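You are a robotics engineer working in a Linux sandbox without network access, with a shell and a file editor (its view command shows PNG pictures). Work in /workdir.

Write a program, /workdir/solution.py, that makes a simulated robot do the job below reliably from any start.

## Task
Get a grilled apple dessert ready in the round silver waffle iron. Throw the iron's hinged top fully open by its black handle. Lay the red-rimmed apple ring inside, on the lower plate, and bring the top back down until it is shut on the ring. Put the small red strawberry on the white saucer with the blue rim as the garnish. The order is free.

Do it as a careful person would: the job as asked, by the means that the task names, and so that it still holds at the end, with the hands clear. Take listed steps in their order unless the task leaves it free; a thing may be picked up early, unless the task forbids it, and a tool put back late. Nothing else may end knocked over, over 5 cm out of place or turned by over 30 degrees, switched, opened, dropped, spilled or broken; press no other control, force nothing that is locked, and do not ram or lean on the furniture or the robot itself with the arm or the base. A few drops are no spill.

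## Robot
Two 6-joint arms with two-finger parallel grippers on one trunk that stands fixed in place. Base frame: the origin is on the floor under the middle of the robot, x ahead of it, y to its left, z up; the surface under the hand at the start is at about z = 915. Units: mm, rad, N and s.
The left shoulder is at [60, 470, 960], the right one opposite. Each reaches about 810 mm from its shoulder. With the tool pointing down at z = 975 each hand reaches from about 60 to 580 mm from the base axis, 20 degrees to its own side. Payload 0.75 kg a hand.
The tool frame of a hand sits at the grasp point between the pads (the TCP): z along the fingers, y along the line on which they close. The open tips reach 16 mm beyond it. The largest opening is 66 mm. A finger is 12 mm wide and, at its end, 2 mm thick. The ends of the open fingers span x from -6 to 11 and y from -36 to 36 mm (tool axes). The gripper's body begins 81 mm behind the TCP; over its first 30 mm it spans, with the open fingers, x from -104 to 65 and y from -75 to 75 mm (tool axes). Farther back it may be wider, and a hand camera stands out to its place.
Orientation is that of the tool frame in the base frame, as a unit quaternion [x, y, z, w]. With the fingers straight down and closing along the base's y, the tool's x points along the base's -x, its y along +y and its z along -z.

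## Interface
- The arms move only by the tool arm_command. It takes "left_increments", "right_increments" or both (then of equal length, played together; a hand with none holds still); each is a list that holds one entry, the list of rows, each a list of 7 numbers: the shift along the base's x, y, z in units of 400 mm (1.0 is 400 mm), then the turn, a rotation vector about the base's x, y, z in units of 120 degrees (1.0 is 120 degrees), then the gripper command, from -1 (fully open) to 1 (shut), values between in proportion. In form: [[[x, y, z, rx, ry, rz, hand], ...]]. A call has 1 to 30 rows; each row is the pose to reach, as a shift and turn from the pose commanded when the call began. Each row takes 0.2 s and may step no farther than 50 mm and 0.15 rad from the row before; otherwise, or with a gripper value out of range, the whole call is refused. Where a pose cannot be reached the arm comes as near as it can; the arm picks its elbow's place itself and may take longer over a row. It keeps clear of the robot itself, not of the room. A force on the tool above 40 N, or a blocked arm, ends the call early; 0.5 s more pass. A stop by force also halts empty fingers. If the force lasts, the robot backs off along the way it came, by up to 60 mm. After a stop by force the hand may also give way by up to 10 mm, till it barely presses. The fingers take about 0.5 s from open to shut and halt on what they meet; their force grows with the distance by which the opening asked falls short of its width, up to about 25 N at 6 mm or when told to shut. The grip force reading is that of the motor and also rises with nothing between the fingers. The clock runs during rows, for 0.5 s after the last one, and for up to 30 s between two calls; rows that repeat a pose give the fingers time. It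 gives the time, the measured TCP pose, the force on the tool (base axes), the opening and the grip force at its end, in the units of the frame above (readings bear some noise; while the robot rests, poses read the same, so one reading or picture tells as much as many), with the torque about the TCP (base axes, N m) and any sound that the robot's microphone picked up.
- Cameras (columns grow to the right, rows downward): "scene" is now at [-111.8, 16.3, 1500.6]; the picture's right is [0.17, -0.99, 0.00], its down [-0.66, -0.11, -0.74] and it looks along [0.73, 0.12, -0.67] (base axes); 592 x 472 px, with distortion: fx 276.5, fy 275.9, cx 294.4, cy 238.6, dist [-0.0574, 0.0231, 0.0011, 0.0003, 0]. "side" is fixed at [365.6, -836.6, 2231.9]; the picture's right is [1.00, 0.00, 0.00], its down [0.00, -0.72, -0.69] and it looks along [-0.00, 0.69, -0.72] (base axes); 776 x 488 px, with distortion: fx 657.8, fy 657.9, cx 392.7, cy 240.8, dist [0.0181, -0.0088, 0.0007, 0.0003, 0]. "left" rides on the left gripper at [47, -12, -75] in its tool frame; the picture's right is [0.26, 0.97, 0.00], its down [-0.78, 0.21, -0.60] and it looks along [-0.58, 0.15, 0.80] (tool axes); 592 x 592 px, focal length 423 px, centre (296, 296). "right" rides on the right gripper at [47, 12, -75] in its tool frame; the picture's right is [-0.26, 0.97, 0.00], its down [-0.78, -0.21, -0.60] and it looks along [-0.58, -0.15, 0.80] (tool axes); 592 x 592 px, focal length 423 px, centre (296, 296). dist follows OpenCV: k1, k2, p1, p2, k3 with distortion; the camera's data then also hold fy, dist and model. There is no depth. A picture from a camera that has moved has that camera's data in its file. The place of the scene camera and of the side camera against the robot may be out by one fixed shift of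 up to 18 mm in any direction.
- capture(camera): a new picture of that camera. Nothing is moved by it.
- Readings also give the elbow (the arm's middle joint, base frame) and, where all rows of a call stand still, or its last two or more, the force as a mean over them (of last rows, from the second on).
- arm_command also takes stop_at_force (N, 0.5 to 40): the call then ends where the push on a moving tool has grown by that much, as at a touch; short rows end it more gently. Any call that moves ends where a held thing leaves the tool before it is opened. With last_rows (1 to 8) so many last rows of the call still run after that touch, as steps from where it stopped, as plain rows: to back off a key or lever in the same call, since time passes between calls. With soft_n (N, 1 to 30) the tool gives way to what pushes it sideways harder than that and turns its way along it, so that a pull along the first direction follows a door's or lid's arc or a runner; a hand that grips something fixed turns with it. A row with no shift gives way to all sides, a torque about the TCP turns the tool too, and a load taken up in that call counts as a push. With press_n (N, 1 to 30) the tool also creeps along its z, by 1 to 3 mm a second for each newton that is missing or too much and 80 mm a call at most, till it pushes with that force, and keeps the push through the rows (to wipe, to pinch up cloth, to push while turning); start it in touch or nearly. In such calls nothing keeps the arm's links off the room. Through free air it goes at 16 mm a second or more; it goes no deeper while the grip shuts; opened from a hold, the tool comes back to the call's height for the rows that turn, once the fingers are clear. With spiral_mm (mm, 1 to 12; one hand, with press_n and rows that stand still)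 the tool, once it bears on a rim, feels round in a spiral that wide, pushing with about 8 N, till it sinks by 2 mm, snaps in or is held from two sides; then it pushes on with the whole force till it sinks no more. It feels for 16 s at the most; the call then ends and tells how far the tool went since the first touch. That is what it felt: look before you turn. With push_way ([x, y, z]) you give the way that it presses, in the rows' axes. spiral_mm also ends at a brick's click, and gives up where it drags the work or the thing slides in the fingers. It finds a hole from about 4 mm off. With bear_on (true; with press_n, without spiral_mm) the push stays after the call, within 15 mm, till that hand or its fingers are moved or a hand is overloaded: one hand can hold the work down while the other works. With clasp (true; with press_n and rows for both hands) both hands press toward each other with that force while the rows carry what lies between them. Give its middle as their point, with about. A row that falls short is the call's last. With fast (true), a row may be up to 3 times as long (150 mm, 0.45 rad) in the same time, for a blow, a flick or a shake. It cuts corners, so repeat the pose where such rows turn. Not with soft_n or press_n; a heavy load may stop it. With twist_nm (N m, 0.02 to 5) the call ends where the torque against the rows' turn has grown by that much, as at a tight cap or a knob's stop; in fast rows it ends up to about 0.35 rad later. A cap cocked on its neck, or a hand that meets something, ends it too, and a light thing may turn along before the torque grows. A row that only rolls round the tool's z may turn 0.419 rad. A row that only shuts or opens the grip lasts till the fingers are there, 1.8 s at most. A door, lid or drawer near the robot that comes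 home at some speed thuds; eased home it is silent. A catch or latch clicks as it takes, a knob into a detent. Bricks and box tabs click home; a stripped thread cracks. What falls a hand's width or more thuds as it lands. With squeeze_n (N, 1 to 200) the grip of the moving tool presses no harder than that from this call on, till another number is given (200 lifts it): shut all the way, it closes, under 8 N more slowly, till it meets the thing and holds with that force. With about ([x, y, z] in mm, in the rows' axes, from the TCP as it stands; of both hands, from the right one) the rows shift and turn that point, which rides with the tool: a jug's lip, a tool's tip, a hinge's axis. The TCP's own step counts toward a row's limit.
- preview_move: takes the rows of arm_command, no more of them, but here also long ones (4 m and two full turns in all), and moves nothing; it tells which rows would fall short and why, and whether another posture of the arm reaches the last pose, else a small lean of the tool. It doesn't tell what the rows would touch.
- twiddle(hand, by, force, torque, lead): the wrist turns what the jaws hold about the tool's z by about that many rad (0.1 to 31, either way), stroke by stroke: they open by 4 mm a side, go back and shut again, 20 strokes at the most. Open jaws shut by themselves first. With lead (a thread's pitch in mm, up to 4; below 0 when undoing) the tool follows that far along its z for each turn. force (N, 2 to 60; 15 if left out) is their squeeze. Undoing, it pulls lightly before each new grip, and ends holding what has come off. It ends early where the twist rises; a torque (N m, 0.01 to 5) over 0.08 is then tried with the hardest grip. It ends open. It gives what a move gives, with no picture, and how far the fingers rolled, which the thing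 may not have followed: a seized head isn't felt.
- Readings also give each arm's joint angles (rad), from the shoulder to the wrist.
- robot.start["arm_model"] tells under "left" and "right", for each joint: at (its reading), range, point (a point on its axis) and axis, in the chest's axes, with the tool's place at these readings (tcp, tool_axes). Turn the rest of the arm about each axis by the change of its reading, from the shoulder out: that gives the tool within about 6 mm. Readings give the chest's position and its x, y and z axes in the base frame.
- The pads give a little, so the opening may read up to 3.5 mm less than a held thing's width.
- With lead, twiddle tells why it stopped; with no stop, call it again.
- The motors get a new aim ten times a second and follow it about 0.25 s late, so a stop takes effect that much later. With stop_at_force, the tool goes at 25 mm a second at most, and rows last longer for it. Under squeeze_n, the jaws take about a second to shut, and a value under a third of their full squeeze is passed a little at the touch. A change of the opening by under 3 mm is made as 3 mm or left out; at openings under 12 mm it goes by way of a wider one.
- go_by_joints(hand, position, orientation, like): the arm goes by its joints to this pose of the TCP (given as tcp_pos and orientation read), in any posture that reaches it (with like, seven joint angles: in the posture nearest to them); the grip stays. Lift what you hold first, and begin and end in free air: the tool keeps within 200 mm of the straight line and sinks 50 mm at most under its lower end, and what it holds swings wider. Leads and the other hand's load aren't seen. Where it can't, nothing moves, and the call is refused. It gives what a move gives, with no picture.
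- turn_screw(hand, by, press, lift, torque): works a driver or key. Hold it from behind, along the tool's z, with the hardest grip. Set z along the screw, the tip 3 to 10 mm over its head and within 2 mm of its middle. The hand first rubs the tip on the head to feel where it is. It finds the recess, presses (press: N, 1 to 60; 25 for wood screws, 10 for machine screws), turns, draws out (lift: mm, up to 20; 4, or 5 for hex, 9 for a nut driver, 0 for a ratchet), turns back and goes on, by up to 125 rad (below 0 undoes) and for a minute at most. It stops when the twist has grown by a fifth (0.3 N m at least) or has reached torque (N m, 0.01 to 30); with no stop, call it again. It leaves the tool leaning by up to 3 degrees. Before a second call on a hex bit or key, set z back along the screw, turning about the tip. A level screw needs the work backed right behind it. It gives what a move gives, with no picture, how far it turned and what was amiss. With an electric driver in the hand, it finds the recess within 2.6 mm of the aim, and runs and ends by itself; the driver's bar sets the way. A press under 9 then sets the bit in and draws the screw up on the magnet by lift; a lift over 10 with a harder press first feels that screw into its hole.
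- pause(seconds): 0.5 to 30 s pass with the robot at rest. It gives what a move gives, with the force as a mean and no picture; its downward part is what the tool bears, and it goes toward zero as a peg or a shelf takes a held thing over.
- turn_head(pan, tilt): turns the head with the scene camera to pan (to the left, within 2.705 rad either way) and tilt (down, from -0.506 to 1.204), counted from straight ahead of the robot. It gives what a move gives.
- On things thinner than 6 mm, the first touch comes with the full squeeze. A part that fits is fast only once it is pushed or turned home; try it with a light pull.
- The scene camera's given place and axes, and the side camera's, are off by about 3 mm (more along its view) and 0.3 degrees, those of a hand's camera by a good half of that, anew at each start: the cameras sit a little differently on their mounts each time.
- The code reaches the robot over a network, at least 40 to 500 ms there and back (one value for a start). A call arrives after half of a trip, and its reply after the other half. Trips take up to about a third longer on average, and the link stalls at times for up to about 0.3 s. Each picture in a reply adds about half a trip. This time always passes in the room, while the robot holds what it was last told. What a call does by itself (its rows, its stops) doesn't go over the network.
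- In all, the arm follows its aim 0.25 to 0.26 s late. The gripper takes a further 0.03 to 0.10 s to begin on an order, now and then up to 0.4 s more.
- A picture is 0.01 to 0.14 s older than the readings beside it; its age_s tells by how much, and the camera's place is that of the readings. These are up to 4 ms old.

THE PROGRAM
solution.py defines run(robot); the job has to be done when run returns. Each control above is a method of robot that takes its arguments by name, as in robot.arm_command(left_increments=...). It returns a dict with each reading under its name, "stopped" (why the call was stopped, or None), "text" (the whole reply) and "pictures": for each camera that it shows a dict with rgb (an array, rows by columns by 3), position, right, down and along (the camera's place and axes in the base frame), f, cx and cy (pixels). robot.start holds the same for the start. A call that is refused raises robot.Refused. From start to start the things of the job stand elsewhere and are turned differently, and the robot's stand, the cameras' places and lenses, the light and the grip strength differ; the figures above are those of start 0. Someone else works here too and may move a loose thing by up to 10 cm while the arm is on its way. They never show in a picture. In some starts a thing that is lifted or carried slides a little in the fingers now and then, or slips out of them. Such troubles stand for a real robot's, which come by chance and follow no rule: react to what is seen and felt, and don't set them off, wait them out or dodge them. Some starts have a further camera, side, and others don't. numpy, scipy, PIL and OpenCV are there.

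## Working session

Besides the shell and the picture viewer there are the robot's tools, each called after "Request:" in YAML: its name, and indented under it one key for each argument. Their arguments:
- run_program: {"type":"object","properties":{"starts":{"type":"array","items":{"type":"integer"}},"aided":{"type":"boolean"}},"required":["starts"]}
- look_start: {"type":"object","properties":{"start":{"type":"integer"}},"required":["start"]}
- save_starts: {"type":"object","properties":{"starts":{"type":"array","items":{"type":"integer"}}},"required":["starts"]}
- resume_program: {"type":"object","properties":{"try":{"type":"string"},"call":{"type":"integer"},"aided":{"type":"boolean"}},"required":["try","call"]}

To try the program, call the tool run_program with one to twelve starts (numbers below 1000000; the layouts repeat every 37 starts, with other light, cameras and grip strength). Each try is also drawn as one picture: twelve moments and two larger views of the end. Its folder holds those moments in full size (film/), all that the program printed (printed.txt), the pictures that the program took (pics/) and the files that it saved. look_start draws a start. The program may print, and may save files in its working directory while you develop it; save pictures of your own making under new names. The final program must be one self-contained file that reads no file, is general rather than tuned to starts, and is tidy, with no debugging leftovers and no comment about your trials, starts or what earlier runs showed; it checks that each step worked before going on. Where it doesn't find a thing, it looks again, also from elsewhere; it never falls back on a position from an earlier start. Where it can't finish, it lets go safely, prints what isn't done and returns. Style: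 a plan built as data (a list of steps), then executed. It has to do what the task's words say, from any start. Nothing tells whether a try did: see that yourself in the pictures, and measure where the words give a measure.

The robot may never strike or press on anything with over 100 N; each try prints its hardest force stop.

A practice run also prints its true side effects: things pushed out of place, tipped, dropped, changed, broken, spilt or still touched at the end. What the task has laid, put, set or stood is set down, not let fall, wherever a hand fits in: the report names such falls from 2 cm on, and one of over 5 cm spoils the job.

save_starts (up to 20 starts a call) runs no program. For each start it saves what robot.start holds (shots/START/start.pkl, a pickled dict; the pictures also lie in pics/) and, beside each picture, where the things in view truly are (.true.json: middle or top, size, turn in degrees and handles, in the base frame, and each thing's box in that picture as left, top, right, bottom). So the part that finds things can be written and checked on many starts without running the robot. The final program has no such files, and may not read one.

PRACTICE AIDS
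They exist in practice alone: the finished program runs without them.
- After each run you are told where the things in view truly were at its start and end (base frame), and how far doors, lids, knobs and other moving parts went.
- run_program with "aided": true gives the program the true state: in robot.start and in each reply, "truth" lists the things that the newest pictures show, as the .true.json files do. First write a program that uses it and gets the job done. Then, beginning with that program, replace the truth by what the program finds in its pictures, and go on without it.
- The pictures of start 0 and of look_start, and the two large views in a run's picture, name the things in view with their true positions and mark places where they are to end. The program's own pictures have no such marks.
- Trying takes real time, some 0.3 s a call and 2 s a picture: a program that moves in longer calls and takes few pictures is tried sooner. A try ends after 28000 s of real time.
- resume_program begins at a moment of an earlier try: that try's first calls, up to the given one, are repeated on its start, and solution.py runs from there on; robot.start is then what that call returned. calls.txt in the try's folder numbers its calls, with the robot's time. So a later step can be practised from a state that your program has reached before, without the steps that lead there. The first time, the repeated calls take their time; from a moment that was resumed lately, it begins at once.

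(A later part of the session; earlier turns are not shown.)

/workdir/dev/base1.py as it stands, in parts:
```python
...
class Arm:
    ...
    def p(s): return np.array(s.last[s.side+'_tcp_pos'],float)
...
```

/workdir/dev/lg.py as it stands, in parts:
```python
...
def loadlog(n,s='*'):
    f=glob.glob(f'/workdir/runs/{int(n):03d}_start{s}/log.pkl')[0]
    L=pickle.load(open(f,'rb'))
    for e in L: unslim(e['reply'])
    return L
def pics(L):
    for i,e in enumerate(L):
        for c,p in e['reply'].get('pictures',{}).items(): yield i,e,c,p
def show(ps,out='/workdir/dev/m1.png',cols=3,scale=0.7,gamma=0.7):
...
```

View /workdir/dev/m1.png

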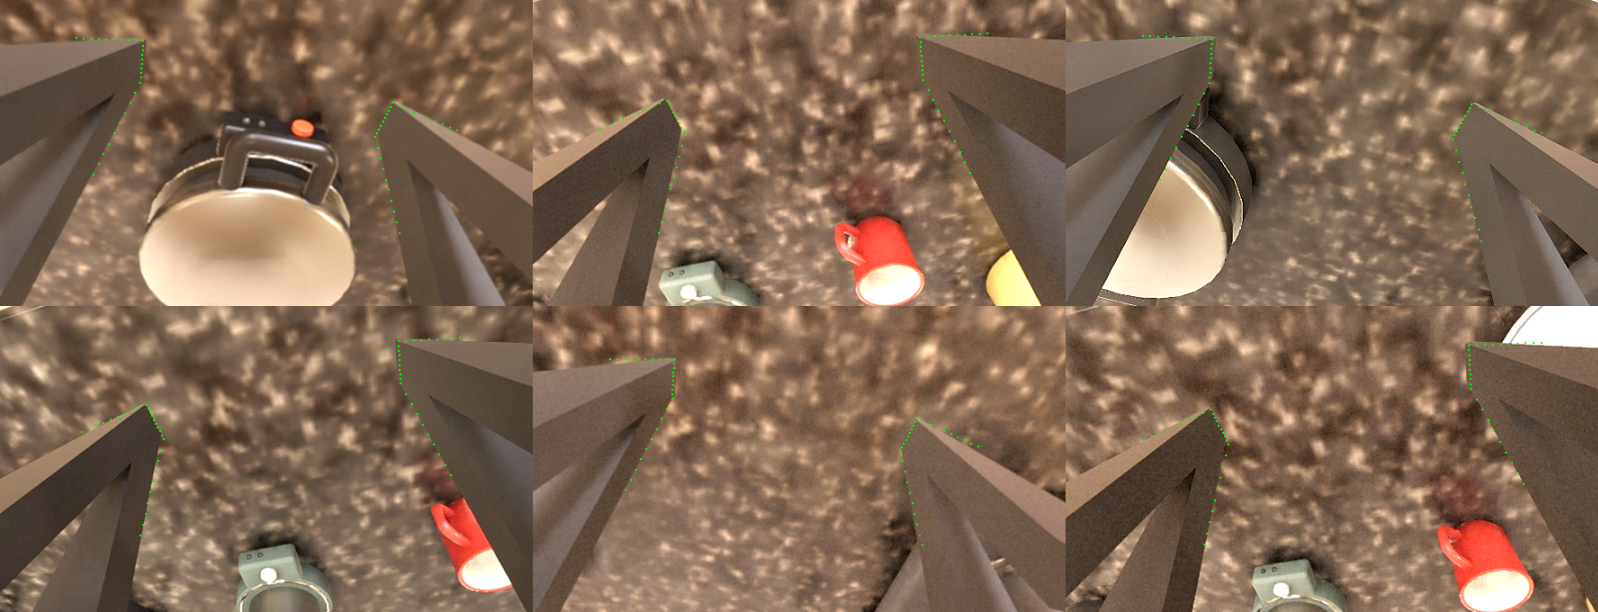

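```bash
cd /workdir; ls; ls dev runs; wc -l dev/*.py; cat dev/cam.py dev/reg.py
```

```text
dev
pics
runs
shots
solution.py
start0
dev:
a1.py
a10.py
a11.py
a12.py
a13.py
a14.py
a15.py
a2.py
a3.py
a4.py
a5.py
a6.py
a7.py
a8.py
a8.txt
a9.py
base0.py
base1.py
cal.pkl
cam.py
e1.py
e2.py
e3.py
gt.py
ironcams.pkl
kin.py
lg.py
m1.png
m2.png
map.npy
mk_map.py
mont.py
reg.py
summ.py

runs:
003_start0
004_start0
005_start11
005_start2
005_start8
006_start13
006_start4
   18 dev/a1.py
   29 dev/a10.py
   15 dev/a11.py
   31 dev/a12.py
   25 dev/a13.py
   19 dev/a14.py
   53 dev/a15.py
   15 dev/a2.py
   12 dev/a3.py
   10 dev/a4.py
   18 dev/a5.py
   21 dev/a6.py
   17 dev/a7.py
   15 dev/a8.py
   13 dev/a9.py
   46 dev/base0.py
   86 dev/base1.py
   24 dev/cam.py
   33 dev/e1.py
   32 dev/e2.py
   30 dev/e3.py
   14 dev/gt.py
   26 dev/kin.py
   20 dev/lg.py
   36 dev/mk_map.py
   16 dev/mont.py
   69 dev/reg.py
    7 dev/summ.py
  750 total
import numpy as np, cv2, pickle, json
from scipy.spatial.transform import Rotation as Rot
from scipy.optimize import least_squares
class Cam:
    def __init__(s,p):
        s.rgb=p['rgb']; s.p=np.array(p['position'],float)
        s.R=Rot.from_matrix(np.array([p['right'],p['down'],p['along']],float).T).as_matrix()
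        s.K=np.array([[p['f'],0,p['cx']],[0,p.get('fy',p['f']),p['cy']],[0,0,1.]])
        s.d=np.array(p.get('dist',[0]*5),float)
    def proj(s,P):
        P=np.asarray(P,float); c=(P-s.p)@s.R
        x=c[...,0]/c[...,2]; y=c[...,1]/c[...,2]; r2=x*x+y*y; k1,k2,p1,p2,k3=s.d
        k=1+r2*(k1+r2*(k2+r2*k3))
        u=x*k+2*p1*x*y+p2*(r2+2*x*x); v=y*k+p1*(r2+2*y*y)+2*p2*x*y
        return np.stack([u*s.K[0,0]+s.K[0,2],v*s.K[1,1]+s.K[1,2]],-1)
    def rays(s,uv):
        n=cv2.undistortPoints(np.asarray(uv,float).reshape(-1,1,2),s.K,s.d).reshape(-1,2)
        return np.c_[n,np.ones(len(n))]@s.R.T
    def onplane(s,uv,z):
        r=s.rays(uv); return s.p+r*((z-s.p[2])/r[:,2])[:,None]
def load(s):
    d=pickle.load(open(f'/workdir/shots/{s}/start.pkl','rb'))
    T={c:{t['name']:t for t in json.load(open(f'/workdir/shots/{s}/pics/000_{c}.true.json'))['things']} for c in d['pictures']}
    return d,T
from cam import *
import copy
Z=915.
def finger_mask(cam,side,width):
    """True where fingers may be (hand picture)."""
    m=np.zeros(cam.rgb.shape[:2],np.uint8)
    s=(66-width)/66
    L=np.array([[-5,160+0*s],[170+135*s,150+40*s],[170+135*s,205+30*s],[20+300*s,500],[300*s,600],[-5,600]])
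    Rr=np.array([[430-135*s,220-35*s],[600,310-60*s],[600,600],[475-200*s,600],[410-120*s,270-30*s]])
    for P in (L,Rr):
        if side=='right': P=np.c_[592-P[:,0],P[:,1]]
        cv2.fillPoly(m,[P.astype(np.int32)],1)
    return cv2.dilate(m,np.ones((15,15),np.uint8))>0
def ortho(cam,x0,y0,nx,ny,res,bad=None,maxd=1e9):
    X,Y=np.meshgrid(x0+res*np.arange(nx),y0+res*np.arange(ny),indexing='ij')
    P=np.stack([X,Y,np.full_like(X,Z)],-1)
    c=(P-cam.p)@cam.R
    ok=(c[...,2]>20)&(np.hypot(c[...,0],c[...,1])<1.5*c[...,2])&(np.linalg.norm(c,axis=-1)<maxd)
    uv=cam.proj(P).astype(np.float32); uv[~ok]=-9
    g=cam.rgb.astype(np.float32).mean(2)
    mx=cam.rgb.max(2)
    good=(cv2.GaussianBlur(mx.astype(np.float32),(0,0),2)<135)
    good=cv2.erode(good.astype(np.uint8),np.ones((5,5),np.uint8))>0
    if bad is not None: good&=~bad
    g=np.log(g+10)
    sig=0.4*res*cam.K[0,0]/((cam.p[2]-Z)*1.4)
    if sig>0.6: g=cv2.GaussianBlur(g,(0,0),sig)
    im=cv2.remap(g,uv[...,0],uv[...,1],cv2.INTER_CUBIC)
    m=cv2.remap(good.astype(np.float32),uv[...,0],uv[...,1],cv2.INTER_LINEAR)>0.99
    return im,m&ok
def band(im,m,s1,s2):
    w=m.astype(np.float32)
    b=lambda a,s: cv2.GaussianBlur(a*w,(0,0),s)/(cv2.GaussianBlur(w,(0,0),s)+1e-4)
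    d=b(im,s1)-b(im,s2)
    return (d/np.sqrt(b(d*d,2*s2)+1e-4)*w).astype(np.float32)
def matches(A,mA,B,half,search,stride):
    out=[]
    for i in range(half,A.shape[0]-half,stride):
        for j in range(half,A.shape[1]-half,stride):
            if mA[i-half:i+half+1,j-half:j+half+1].mean()<0.7: continue
            t=A[i-half:i+half+1,j-half:j+half+1]
            i0=max(0,i-half-search); j0=max(0,j-half-search)
            W=B[i0:i+half+search+1,j0:j+half+search+1]
            if W.std()<0.2: continue
            r=cv2.matchTemplate(W,t,cv2.TM_CCORR)/(t*t).sum()
            e=np.sqrt(np.maximum(cv2.matchTemplate(W*W,np.ones_like(t),cv2.TM_CCORR)/(t*t).sum(),0.5)); r=r/e
            a,b=np.unravel_index(r.argmax(),r.shape)
            if not(0<a<r.shape[0]-1 and 0<b<r.shape[1]-1): continue
            f=lambda u,v,w:0.5*(u-w)/(u-2*v+w-1e-9)
            out.append([i,j,i0+half+a+f(*r[a-1:a+2,b]),j0+half+b+f(*r[a,b-1:b+2]),r[a,b]])
    return np.array(out).reshape(-1,5)
def moved(cam,v):
    c=copy.copy(cam); c.R=Rot.from_rotvec(v[:3]).as_matrix()@cam.R; c.p=cam.p+v[3:]; return c
def register(cam,B,x0,y0,res,bad=None,maxd=1e9,stages=((35,60),(30,12),(25,5),(25,4)),s1=1.5,s2=8,prior=(0.1,25)):
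    c0=cam; v=np.zeros(6)
    for k,(half,search) in enumerate(stages):
        im,m=ortho(cam,x0,y0,*B.shape,res,bad,maxd); A=band(im,m,s1/res,s2/res)
        M=matches(A,m,B,int(half/res),int(search/res)+1,int(half*0.7/res))
        M=M[M[:,4]>0.4]
        if len(M)<6: return None,0,0
        pl=lambda a: np.c_[x0+res*a[:,0],y0+res*a[:,1],np.full(len(a),Z)]
        uv=cam.proj(pl(M[:,:2])); Q=pl(M[:,2:4])
        if k==0:
            _,inl=cv2.estimateAffine2D(M[:,:2].astype(np.float32),M[:,2:4].astype(np.float32),ransacReprojThreshold=6/res)
            inl=inl.ravel()>0; uv=uv[inl]; Q=Q[inl]
        def f(v): return np.r_[((moved(c0,v).onplane(uv,Z)-Q)[:,:2]).ravel(),v[:3]/prior[0],v[3:]/prior[1]]
        v=least_squares(f,v,loss='soft_l1' if k==0 else 'cauchy',f_scale=1.0,x_scale=[.01]*3+[3]*3).x
        cam=moved(c0,v); e=np.linalg.norm(f(v)[:-6].reshape(-1,2),axis=1)
    return cam,int((e<1.5).sum()),np.median(e)
```

```bash
cd /workdir; cat dev/base1.py dev/kin.py dev/gt.py dev/lg.py dev/a15.py
```

```text
import numpy as np, pickle, time, cv2
from scipy.spatial.transform import Rotation as Rot
np.set_printoptions(precision=1,suppress=True,linewidth=200)
LOG=[]
J6=[0,1,3,4,5,6]
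def tool(yaw,tilt,roll=0):
    base=np.array([[-1,0,0],[0,1,0],[0,0,-1.]])
    return Rot.from_euler('z',yaw,degrees=True).as_matrix()@Rot.from_euler('y',-tilt,degrees=True).as_matrix()@base@Rot.from_euler('z',roll,degrees=True).as_matrix()
def rv(R): return Rot.from_matrix(R).as_rotvec()
class Kin:
    def __init__(s,start,side):
        m=start['arm_model'][side]; c=np.array(start['chest position'])
        s.q0=np.array(m['at'])[J6]; s.lim=np.array(m['range'])[J6]
        s.pt=np.array(m['point'])[J6]+c; a=np.array(m['axis'])[J6]; s.ax=a/np.linalg.norm(a,axis=1)[:,None]
        s.tcp=np.array(m['tcp'])+c; s.R0=Rot.from_matrix(np.array(m['tool_axes']).T).as_matrix()
    def fk(s,q,jac=False):
        R=np.eye(3); t=np.zeros(3); A=[];P=[]
        Rs=Rot.from_rotvec(s.ax*(q-s.q0)[:,None]).as_matrix()
        for i in range(6):
            A.append(R@s.ax[i]); P.append(R@s.pt[i]+t)
            t=t+R@(s.pt[i]-Rs[i]@s.pt[i]); R=R@Rs[i]
        p=R@s.tcp+t
        if jac:
            A=np.array(A); return p,R@s.R0,np.r_[np.cross(A,p-np.array(P)).T,A.T]
        return p,R@s.R0
    def ik(s,p,R,q):
        q=np.array(q,float)
        for _ in range(40):
            pp,RR,J=s.fk(q,True); e=np.r_[p-pp,200*rv(R@RR.T)]
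            if np.linalg.norm(e)<0.01: break
            J[3:]*=200; d=np.linalg.solve(J.T@J+4*np.eye(6),J.T@e); q=np.clip(q+d*min(1,0.4/abs(d).max()),*s.lim.T)
        return q,np.linalg.norm(e)
def slim(r):
    r=dict(r)
    if 'pictures' in r:
        r['pictures']={c:{**p,'rgb':cv2.imencode('.jpg',p['rgb'],[1,97,cv2.IMWRITE_JPEG_SAMPLING_FACTOR,cv2.IMWRITE_JPEG_SAMPLING_FACTOR_444])[1]} for c,p in r['pictures'].items()}
    return r
class Arm:
    def __init__(s,robot,side):
        s.r=robot; s.side=side; s.last=robot.start; s.g=-1.; s.k=Kin(robot.start,side)
        s.b=np.array([3,17,10,2,5,3.5])/1000; s.s=np.zeros(6); s.qc=s.q
    @property
    def p(s): return np.array(s.last[s.side+'_tcp_pos'],float)
    @property
    def q(s):
        q=np.array(s.last[s.side+'_joint angles'])[J6]
        p,R,J=s.k.fk(q,True); J=J[:3]
        return q+J.T@np.linalg.solve(J@J.T+1e4*np.eye(3),s.p-p)
    @property
    def R(s): return s.k.fk(s.q)[1]
    def path(s,poses,tag='',anchor=True,**kw):
        if anchor: s.qd=s.q
        q=s.qd; p0,R0=s.k.fk(q+s.b*s.s); rows=[]; s0=s.s.copy(); edge=q.copy()
        for p,R in poses:
            q,e=s.k.ik(p,R,q)
            if e>1: print('IK miss',e)
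            mv=abs(q-edge)>0.0012
            s.s=np.where(mv,np.sign(q-edge),s.s); edge=np.where(mv,q,edge)
            pc,Rc=s.k.fk(q+s.b*s.s)
            rows.append([float(x) for x in (*((pc-p0)/400),*(rv(Rc@R0.T)/np.radians(120)),s.g)])
        dq=q-s.qd; s.qd=q
        s.last=L=s.r.arm_command(**{s.side+'_increments':[rows]},**kw)
        print(tag,'t',L['t'],'to',np.array(p),'err',s.p-p,'dq',dq*1000,'rev',(s.s-s0).astype(int),'qerr',(s.q-q)*1000,'F',L[s.side+'_wrist_force'],'w',L[s.side+'_width'],L[s.side+'_gripper_force'],L['stopped'] or '')
        LOG.append(dict(tag=tag,side=s.side,reply=slim(L),qd=q))
    def go(s,p,R,w=None,step=25,hold=0,tag='',**kw):
        if w is not None: s.g=1-2*w/66
        p=np.array(p,float); p0,R0=s.p,s.R; v=rv(R@R0.T)
        n=int(max(1,np.ceil(np.linalg.norm(p-p0)/step),np.ceil(np.linalg.norm(v)/0.1)))
        poses=[(p0+(p-p0)*k/n,Rot.from_rotvec(v*k/n).as_matrix()@R0) for k in range(1,n+1)]
        poses+=[poses[-1]]*hold
        for i in range(0,len(poses),30):
            s.path(poses[i:i+30],tag,**kw)
            if s.last['stopped']: break
    def pic(s,tag='',cam=None):
        r=s.r.capture(camera=cam or s.side)
        LOG.append(dict(tag=tag,side=s.side,reply=slim(r),prev=slim(s.last)))
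        return r
def truth(r): 
    t=r['truth']
    if isinstance(t,dict): t=t.get('things',t)
    return {x['name']:x for x in t}
def dump(): pickle.dump(LOG,open('log.pkl','wb'))
def run(robot):
    LOG.append(dict(tag='start',reply=slim(robot.start)))
    try: run2(robot)
    finally: dump()
import numpy as np
from scipy.spatial.transform import Rotation as Rot
J6=[0,1,3,4,5,6]
class Kin:
    def __init__(s,start,side):
        m=start['arm_model'][side]; c=np.array(start['chest position'])
        s.q0=np.array(m['at'])[J6]; s.lim=np.array(m['range'])[J6]
        s.pt=np.array(m['point'])[J6]+c; a=np.array(m['axis'])[J6]; s.ax=a/np.linalg.norm(a,axis=1)[:,None]
        s.tcp=np.array(m['tcp'])+c; s.R0=Rot.from_matrix(np.array(m['tool_axes']).T).as_matrix()
    def fk(s,q,jac=False):
        R=np.eye(3); t=np.zeros(3); A=[];P=[]
        Rs=Rot.from_rotvec(s.ax*(q-s.q0)[:,None]).as_matrix()
        for i in range(6):
            A.append(R@s.ax[i]); P.append(R@s.pt[i]+t)
            t=t+R@(s.pt[i]-Rs[i]@s.pt[i]); R=R@Rs[i]
        p=R@s.tcp+t
        if jac:
            A=np.array(A); return p,R@s.R0,np.r_[np.cross(A,p-np.array(P)).T,A.T]
        return p,R@s.R0
    def ik(s,p,R,q):
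        q=np.array(q,float)
        for _ in range(40):
            pp,RR,J=s.fk(q,True); e=np.r_[p-pp,200*Rot.from_matrix(R@RR.T).as_rotvec()]
            if np.linalg.norm(e)<0.01: break
            J[3:]*=200; d=np.linalg.solve(J.T@J+4*np.eye(6),J.T@e); q=np.clip(q+d*min(1,0.4/abs(d).max()),*s.lim.T)
        return q,np.linalg.norm(e)
from reg import *
np.set_printoptions(precision=1,suppress=True,linewidth=200)
MAP=np.load('/workdir/dev/map.npy')
def gt(pic,side,width,ironc):
    off=np.r_[np.array([553,310])-np.array(ironc[:2]),0]
    c=Cam(pic); c.p=c.p+off
    bad=finger_mask(c,side,width) if side in('left','right') else None
    r,n,e=register(c,MAP,250,-600,1.5,bad,maxd=600 if bad is not None else 1e9,stages=((35,60),(30,12),(25,5),(25,4)),s1=2.0)
    if r is None: return None,0,0
    r.p=r.p-off
    return r,n,e
def toolerr(pic,true,tcp):
    c=Cam(pic); E=true.R@c.R.T
    return np.degrees(Rot.from_matrix(E).as_rotvec()), true.p+E@(np.array(tcp)-c.p)-tcp
import pickle,cv2,numpy as np,glob
def unslim(r):
    for p in r.get('pictures',{}).values():
        if p['rgb'].ndim<3: p['rgb']=cv2.imdecode(p['rgb'],1)
def loadlog(n,s='*'):
    f=glob.glob(f'/workdir/runs/{int(n):03d}_start{s}/log.pkl')[0]
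    L=pickle.load(open(f,'rb'))
    for e in L: unslim(e['reply'])
    return L
def pics(L):
    for i,e in enumerate(L):
        for c,p in e['reply'].get('pictures',{}).items(): yield i,e,c,p
def show(ps,out='/workdir/dev/m1.png',cols=3,scale=0.7,gamma=0.7):
    from mont import mont
    ims=[]
    for i,e,c,p in ps:
        im=np.clip(255*(p['rgb'][:,:,::-1]/255.)**gamma,0,255).astype(np.uint8).copy()
        if im.shape[1]>592: im=im[:,100:692].copy()
        cv2.putText(im,f"{i} {e['tag']}",(5,20),0,0.7,(0,255,0),2); ims.append(im)
    cv2.imwrite(out,mont(ims,cols,scale))
from cam import *
from scipy.ndimage import map_coordinates
from scipy.optimize import minimize
np.set_printoptions(precision=2,suppress=True,linewidth=200)
RM={'left':Rot.from_quat([0.24914,0.19174,-0.57899,-0.75229]).as_matrix(),'right':Rot.from_quat([0.19174,0.24914,-0.75229,-0.57899]).as_matrix()}
PM={'left':np.array([47.2,-12.5,-75.4]),'right':np.array([47.2,12.5,-75.4])}
D=[]
for s in range(40):
    d,T=load(s)
    for side in('left','right'):
        g=cv2.GaussianBlur(np.log(d['pictures'][side]['rgb'].astype(np.float32).mean(2)+10),(0,0),1.0)
        g2=cv2.GaussianBlur(g,(0,0),2.5)
        h=g-g2
        D.append((side,cv2.Sobel(h,-1,1,0),cv2.Sobel(h,-1,0,1),d[side+'_width']))
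def score(dd,O,offs):
    side,gx,gy,w=dd; tot=0
    for sg in(1,-1):
        P=(O+[0,w/2,0])*[1,sg,1]
        for k,n in((0,48),(1,16),(2,48)):
            Q=np.linspace(P[k],P[k+1],n+2)[1:-1]
            c=(Q[None]-PM[side]-offs[:,None])@RM[side]; uv=(c[...,:2]/c[...,2:]*422.7+296).astype(np.float32)
            t=uv[0,-1]-uv[0,0]; t/=np.linalg.norm(t)
            v=cv2.remap(gx*t[1]-gy*t[0],uv[...,0],uv[...,1],cv2.INTER_LINEAR)
            tot=tot+np.sqrt(abs(v.reshape(len(offs),-1,4).mean(2))).sum(1)
    return tot
def grid(r,n): return np.stack(np.meshgrid(*[np.linspace(-r,r,n)]*3),-1).reshape(-1,3)
def fit(dd,O):
    G=grid(4.5,25)@RM[dd[0]].T; sc=score(dd,O,G); o=G[sc.argmax()]
    G=o+grid(0.5,9); s2=score(dd,O,G); return G[s2.argmax()],s2.max()/np.median(sc)
O=np.array([[12.5,10.5,-2],[7.5,0.5,16],[-4.5,0.3,16],[-9,1.0,-16.]])
for it in range(4):
    F=[fit(dd,O) for dd in D]; offs=np.array([f[0] for f in F])
    print(it,np.median(offs[::2],0),np.median(offs[1::2],0),offs.std(0),np.percentile([f[1] for f in F],[0,10,50]))
    m=np.median(offs,0)*[1,0,1]; m=m-(m[2]/-91.4)*np.array([47,0,-91.4]); O=O-m; offs=offs-m
    for rep in range(2):
      for i,j in[(0,0),(0,1),(3,1),(3,0),(1,0),(1,1),(2,0),(2,1)]:
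        best=None
        for dv in np.arange(-1.5,1.51,0.15) if rep==0 else np.arange(-.3,.31,.1):
            O2=O.copy(); O2[i,j]+=dv; sc=sum(score(dd,O2,o[None])[0] for dd,o in list(zip(D,offs))[::3])
            if best is None or sc>best[0]: best=(sc,O2)
        O=best[1]
    print(O.tolist())
print(offs[:16])
from mont import mont
ims=[]
for k in (0,5,16,41,10,33):
    s,side=k//2,D[k][0]; d,T=load(s); im=d['pictures'][side]['rgb']; im=np.clip(255*(im[:,:,::-1]/140.)**0.7,0,255).astype(np.uint8).copy()
    for sg in(1,-1):
        P=(O+[0,33,0])*[1,sg,1]; c=(P-PM[side]-offs[k])@RM[side]; uv=c[:,:2]/c[:,2:]*422.7+296
        for a in range(3):
            for u in np.linspace(uv[a],uv[a+1],10): im[int(round(u[1])):int(round(u[1]))+2,int(round(u[0])):int(round(u[0]))+2]=(0,255,0)
    ims.append(im[120:460])
cv2.imwrite('m1.png',mont(ims,3,0.9))
```

```bash
cd /workdir; cat dev/e2.py dev/e3.py dev/mont.py; cat shots/0/pics/000_scene.true.json | head -120; ls runs/004_start0 runs/006_start4
```

```text
def run2(robot):
    T=truth(robot.start)
    a=Arm(robot,'left')
    H0=np.array(T['waffle iron lid']['handles'][0]); P=np.array(T['waffle iron lid']['pivot'])
    def H(th): return P+Rot.from_euler('y',th,degrees=True).apply(H0-P)
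    def Rt(th): return tool(0,90-np.interp(th,[0,50,100],[40,35,10]),-90)
    R=Rt(0); 
    a.go(H0-R[:,2]*120,R,w=40); a.go(H0-R[:,2]*40,R); a.go(H0-R[:,2]*40,R); a.pic('pre')
    a.go(H0,R,step=10);a.go(H0,R); a.pic('at')
    a.go(H0,R,w=0,hold=5,squeeze_n=15,tag='grip'); a.pic('grip')
    first=True
    for t in range(0,100,10):
        a.path([(H(x),Rt(x)) for x in np.linspace(t,t+10,5)[1:]],tag='arc%d'%(t+10),anchor=first); first=False
        if t%20==0 or t==90: print('lid',truth(a.pic('arc%d'%(t+10)))['waffle iron lid']['now'])
        if a.last['stopped']: break
    a.pic('open','side'); a.pic('open','scene')
    R=Rt(100)
    a.go(a.p,R,w=40,hold=4,tag='let go'); print('lid',truth(a.pic('letgo'))['waffle iron lid']['now'])
    a.go(H(100)-R[:,2]*60,R); print('lid',truth(a.pic('back'))['waffle iron lid']['now'])
    a.go([H0[0]+40,H0[1],1150],tool(0,15,0),w=66); a.pic('plate')
    a.go([H0[0]+100,H0[1],1080],tool(0,15,0),w=66); a.pic('plate')
    a.go([300,470,1160],tool(0,0,0));a.pic('open','side'); print('lid',truth(a.pic('open','scene'))['waffle iron lid']['now'])
    a.go(H(100)-R[:,2]*60,R,w=40)
    a.go(H(100),R,step=10); a.go(H(100),R)
    a.go(H(100),R,w=0,hold=5,squeeze_n=15,tag='grip'); a.pic('grip')
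    first=True
    for t in range(100,0,-10):
        a.path([(H(x),Rt(x)) for x in np.linspace(t,t-10,5)[1:]],tag='arc%d'%(t-10),anchor=first); first=False
        if t%20==0 or t==10: print('lid',truth(a.pic('arc%d'%(t-10)))['waffle iron lid']['now'])
        if a.last['stopped']: break
    R=Rt(0)
    a.go(a.p,R,w=40,hold=4,tag='let go'); a.go(H0-R[:,2]*100,R)
class Raw(Arm):
    def __init__(s,robot,side):
        super().__init__(robot,side); s.cp=np.array([300,470 if side=='left' else -470,1160.]); s.cR=tool(0,0,0)
    def raw(s,p,R,tag='',step=30,**kw):
        p=np.array(p,float); v=rv(R@s.cR.T)
        n=int(max(1,np.ceil(np.linalg.norm(p-s.cp)/step),np.ceil(np.linalg.norm(v)/0.12)))
        assert n<=30
        rows=[[float(x) for x in (*((p-s.cp)*k/n/400),*(v*k/n/np.radians(120)),s.g)] for k in range(1,n+1)]
        poses=[(s.cp+(p-s.cp)*k/n,Rot.from_rotvec(v*k/n).as_matrix()@s.cR) for k in range(1,n+1)]
        s.last=L=s.r.arm_command(**{s.side+'_increments':[rows]},**kw)
        s.cp=p; s.cR=R
        LOG.append(dict(tag=tag,side=s.side,reply=slim(L),poses=poses))
        if L['stopped']: print(L['stopped']); raise SystemExit
def run2(robot):
    T=truth(robot.start); ic=np.array(T['waffle iron']['centre'])
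    rng=np.random.default_rng(int(ic[1]+robot.start['left_tcp_pos'][2]*10))
    for side,sg in (('left',1),('right',-1)):
        a=Raw(robot,side); sh=np.array([60,470*sg,960.])
        poses=[]
        for y,x,z,t in [(250,330,1100,0),(50,340,1000,10),(-50,400,1000,38),(100,450,1060,25),(300,500,1100,20),(450,300,1100,0),(450,250,1200,30)]:
            p=np.array([x,y*sg,z]); poses.append((p,tool(np.degrees(np.arctan2(p[1]-sh[1],p[0]-60)),t,0)))
        if side=='left':
            poses+=[(np.array([ic[0]-200,ic[1],1080]),tool(0,50,90)),(np.array([ic[0]-50,ic[1],1190]),tool(0,55,90)),(np.array([ic[0]+100,ic[1],1245]),tool(0,85,90)),(np.array([ic[0]+152,ic[1],1240]),tool(0,98,90)),(np.array([ic[0]-100,ic[1],1200]),tool(0,50,45))]
        for p,R in poses:
            a.raw(p,R,'big')
            if ic[0]>600: a.pic('tour')
            for d in [(0,0,20),(0,0,-20),(-20,0,0),(20,0,0),(0,20*sg,0),(0,-20*sg,0)]:
                a.raw(a.cp+np.array(d),R,'mid')
            for k in range(4): a.raw(p+rng.normal(0,3,3),R,'small')
        a.raw([300,470*sg,1160.],tool(0,0,0),'home')
import pickle, cv2, numpy as np, sys
def mont(ims, cols, scale=1):
    h=max(i.shape[0] for i in ims); w=max(i.shape[1] for i in ims)
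    rows=(len(ims)+cols-1)//cols
    M=np.zeros((rows*h,cols*w,3),np.uint8)
    for k,i in enumerate(ims):
        M[k//cols*h:k//cols*h+i.shape[0],k%cols*w:k%cols*w+i.shape[1]]=i
    if scale!=1: M=cv2.resize(M,None,fx=scale,fy=scale,interpolation=cv2.INTER_AREA if scale<1 else cv2.INTER_CUBIC)
    return M
if __name__=='__main__':
    cam=sys.argv[1]; ims=[]
    for s in sys.argv[3:]:
        d=pickle.load(open(f'shots/{s}/start.pkl','rb'))
        i=d['pictures'][cam]['rgb'][:,:,::-1].copy()
        cv2.putText(i,s,(5,20),0,0.7,(0,255,0),2); ims.append(i)
    cv2.imwrite(sys.argv[2],mont(ims,3))
{"time_s": 0.0, "things": [{"name": "waffle iron lid", "centre": [543.0, 510.0, 1001.0], "handles": [[407.0, 510.0, 997.0]], "moves": "turns", "axis": [0.0, 1.0, 0.0], "pivot": [662.0, 510.0, 992.0], "now": -0.0, "shut_open": [0.0, 100.0], "box": [141, 178, 210, 229]}, {"name": "apple ring", "centre": [453.0, 296.0, 919.0], "size": [72.0, 68.0, 8.0], "yaw": -15.0, "tilt": 0, "foot_top_z": [915.0, 923.0], "box": [221, 234, 246, 251]}, {"name": "hulled strawberry", "centre": [341.0, 114.0, 930.0], "size": [31.0, 31.0, 30.0], "yaw": -30.0, "tilt": 0, "foot_top_z": [915.0, 945.0], "box": [279, 271, 291, 282]}, {"name": "china saucer", "centre": [342.0, -52.0, 927.0], "size": [140.0, 140.0, 24.0], "yaw": 136.0, "tilt": 0, "foot_top_z": [915.0, 939.0], "box": [321, 261, 376, 304]}, {"name": "waffle iron power button", "centre": [421.0, 532.0, 940.0], "handles": [[418.0, 532.0, 940.0]], "moves": "slides", "axis": [1.0, 0.0, 0.0], "now": -0.0, "shut_open": [0.0, 3.0], "box": [153, 232, 159, 238]}, {"name": "waffle iron", "centre": [553.0, 510.0, 957.0], "size": [210.0, 255.0, 85.0], "yaw": -90.0, "tilt": 0, "foot_top_z": [915.0, 1000.0], "box": [148, 176, 215, 240]}, {"name": "frother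 start button", "centre": [606.0, -460.0, 946.0], "handles": [[606.0, -460.0, 949.0]], "moves": "slides", "axis": [0.0, 0.0, -1.0], "now": -0.0, "shut_open": [0.0, 3.0], "box": [478, 228, 485, 233]}, {"name": "frother jug", "centre": [680.0, -485.0, 1005.0], "size": [141.0, 92.0, 125.0], "yaw": -90.0, "tilt": 0, "foot_top_z": [943.0, 1068.0], "box": [459, 177, 520, 226]}, {"name": "candle drawer", "centre": [490.0, 425.0, 777.0], "handles": [[278.0, 423.0, 800.0]], "moves": "slides", "axis": [-1.0, 0.0, 0.0], "now": 0.0, "shut_open": [0.0, 384.0], "box": [73, 276, 305, 332]}, {"name": "milk frother", "centre": [666.0, -460.0, 929.0], "size": [124.0, 152.0, 28.0], "yaw": -90.0, "tilt": 0, "foot_top_z": [915.0, 943.0], "box": [451, 206, 494, 241]}, {"name": "corn cup", "centre": [587.0, -241.0, 953.0], "size": [105.0, 70.0, 75.0], "yaw": -140.0, "tilt": 0, "foot_top_z": [915.0, 990.0], "box": [394, 206, 427, 237]}, {"name": "spice drawer", "centre": [490.0, -325.0, 777.0], "handles": [[278.0, -327.0, 800.0]], "moves": "slides", "axis": [-1.0, 0.0, 0.0], "now": 0.0, "shut_open": [0.0, 384.0], "box": [305, 310, 596, 373]}]}runs/004_start0:
calls.txt
film
film.png
log.pkl
pics
printed.txt
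solution.py

runs/006_start4:
calls.txt
film
film.png
log.pkl
pics
printed.txt
solution.py
```

View /workdir/start0/pics/000_scene.png

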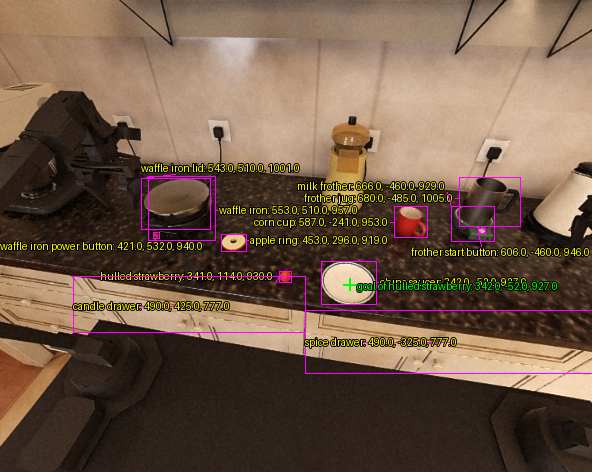

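```bash
cd /workdir/dev; python3 -c "
from lg import *
L=loadlog(4)
ps=list(pics(L))
print([(i,e['tag'],c) for i,e,c,p in ps])
sel=[p for p in ps if p[2]=='left']
show(sel[:12],cols=4,scale=0.6)
show(sel[12:24],out='/workdir/dev/m2.png',cols=4,scale=0.6)
"
```

```text
[(0, 'start', 'scene'), (0, 'start', 'right'), (0, 'start', 'left'), (0, 'start', 'side'), (4, 'pre', 'left'), (7, 'at', 'left'), (9, 'grip', 'left'), (11, 'arc10', 'left'), (14, 'arc30', 'left'), (17, 'arc50', 'left'), (20, 'arc70', 'left'), (23, 'arc90', 'left'), (25, 'arc100', 'left'), (26, 'open', 'side'), (27, 'open', 'scene'), (29, 'letgo', 'left'), (31, 'back', 'left'), (33, 'plate', 'left'), (35, 'plate', 'left'), (37, 'open', 'side'), (38, 'open', 'scene'), (43, 'grip', 'left'), (45, 'arc90', 'left'), (48, 'arc70', 'left'), (51, 'arc50', 'left'), (54, 'arc30', 'left'), (57, 'arc10', 'left'), (59, 'arc0', 'left')]
```

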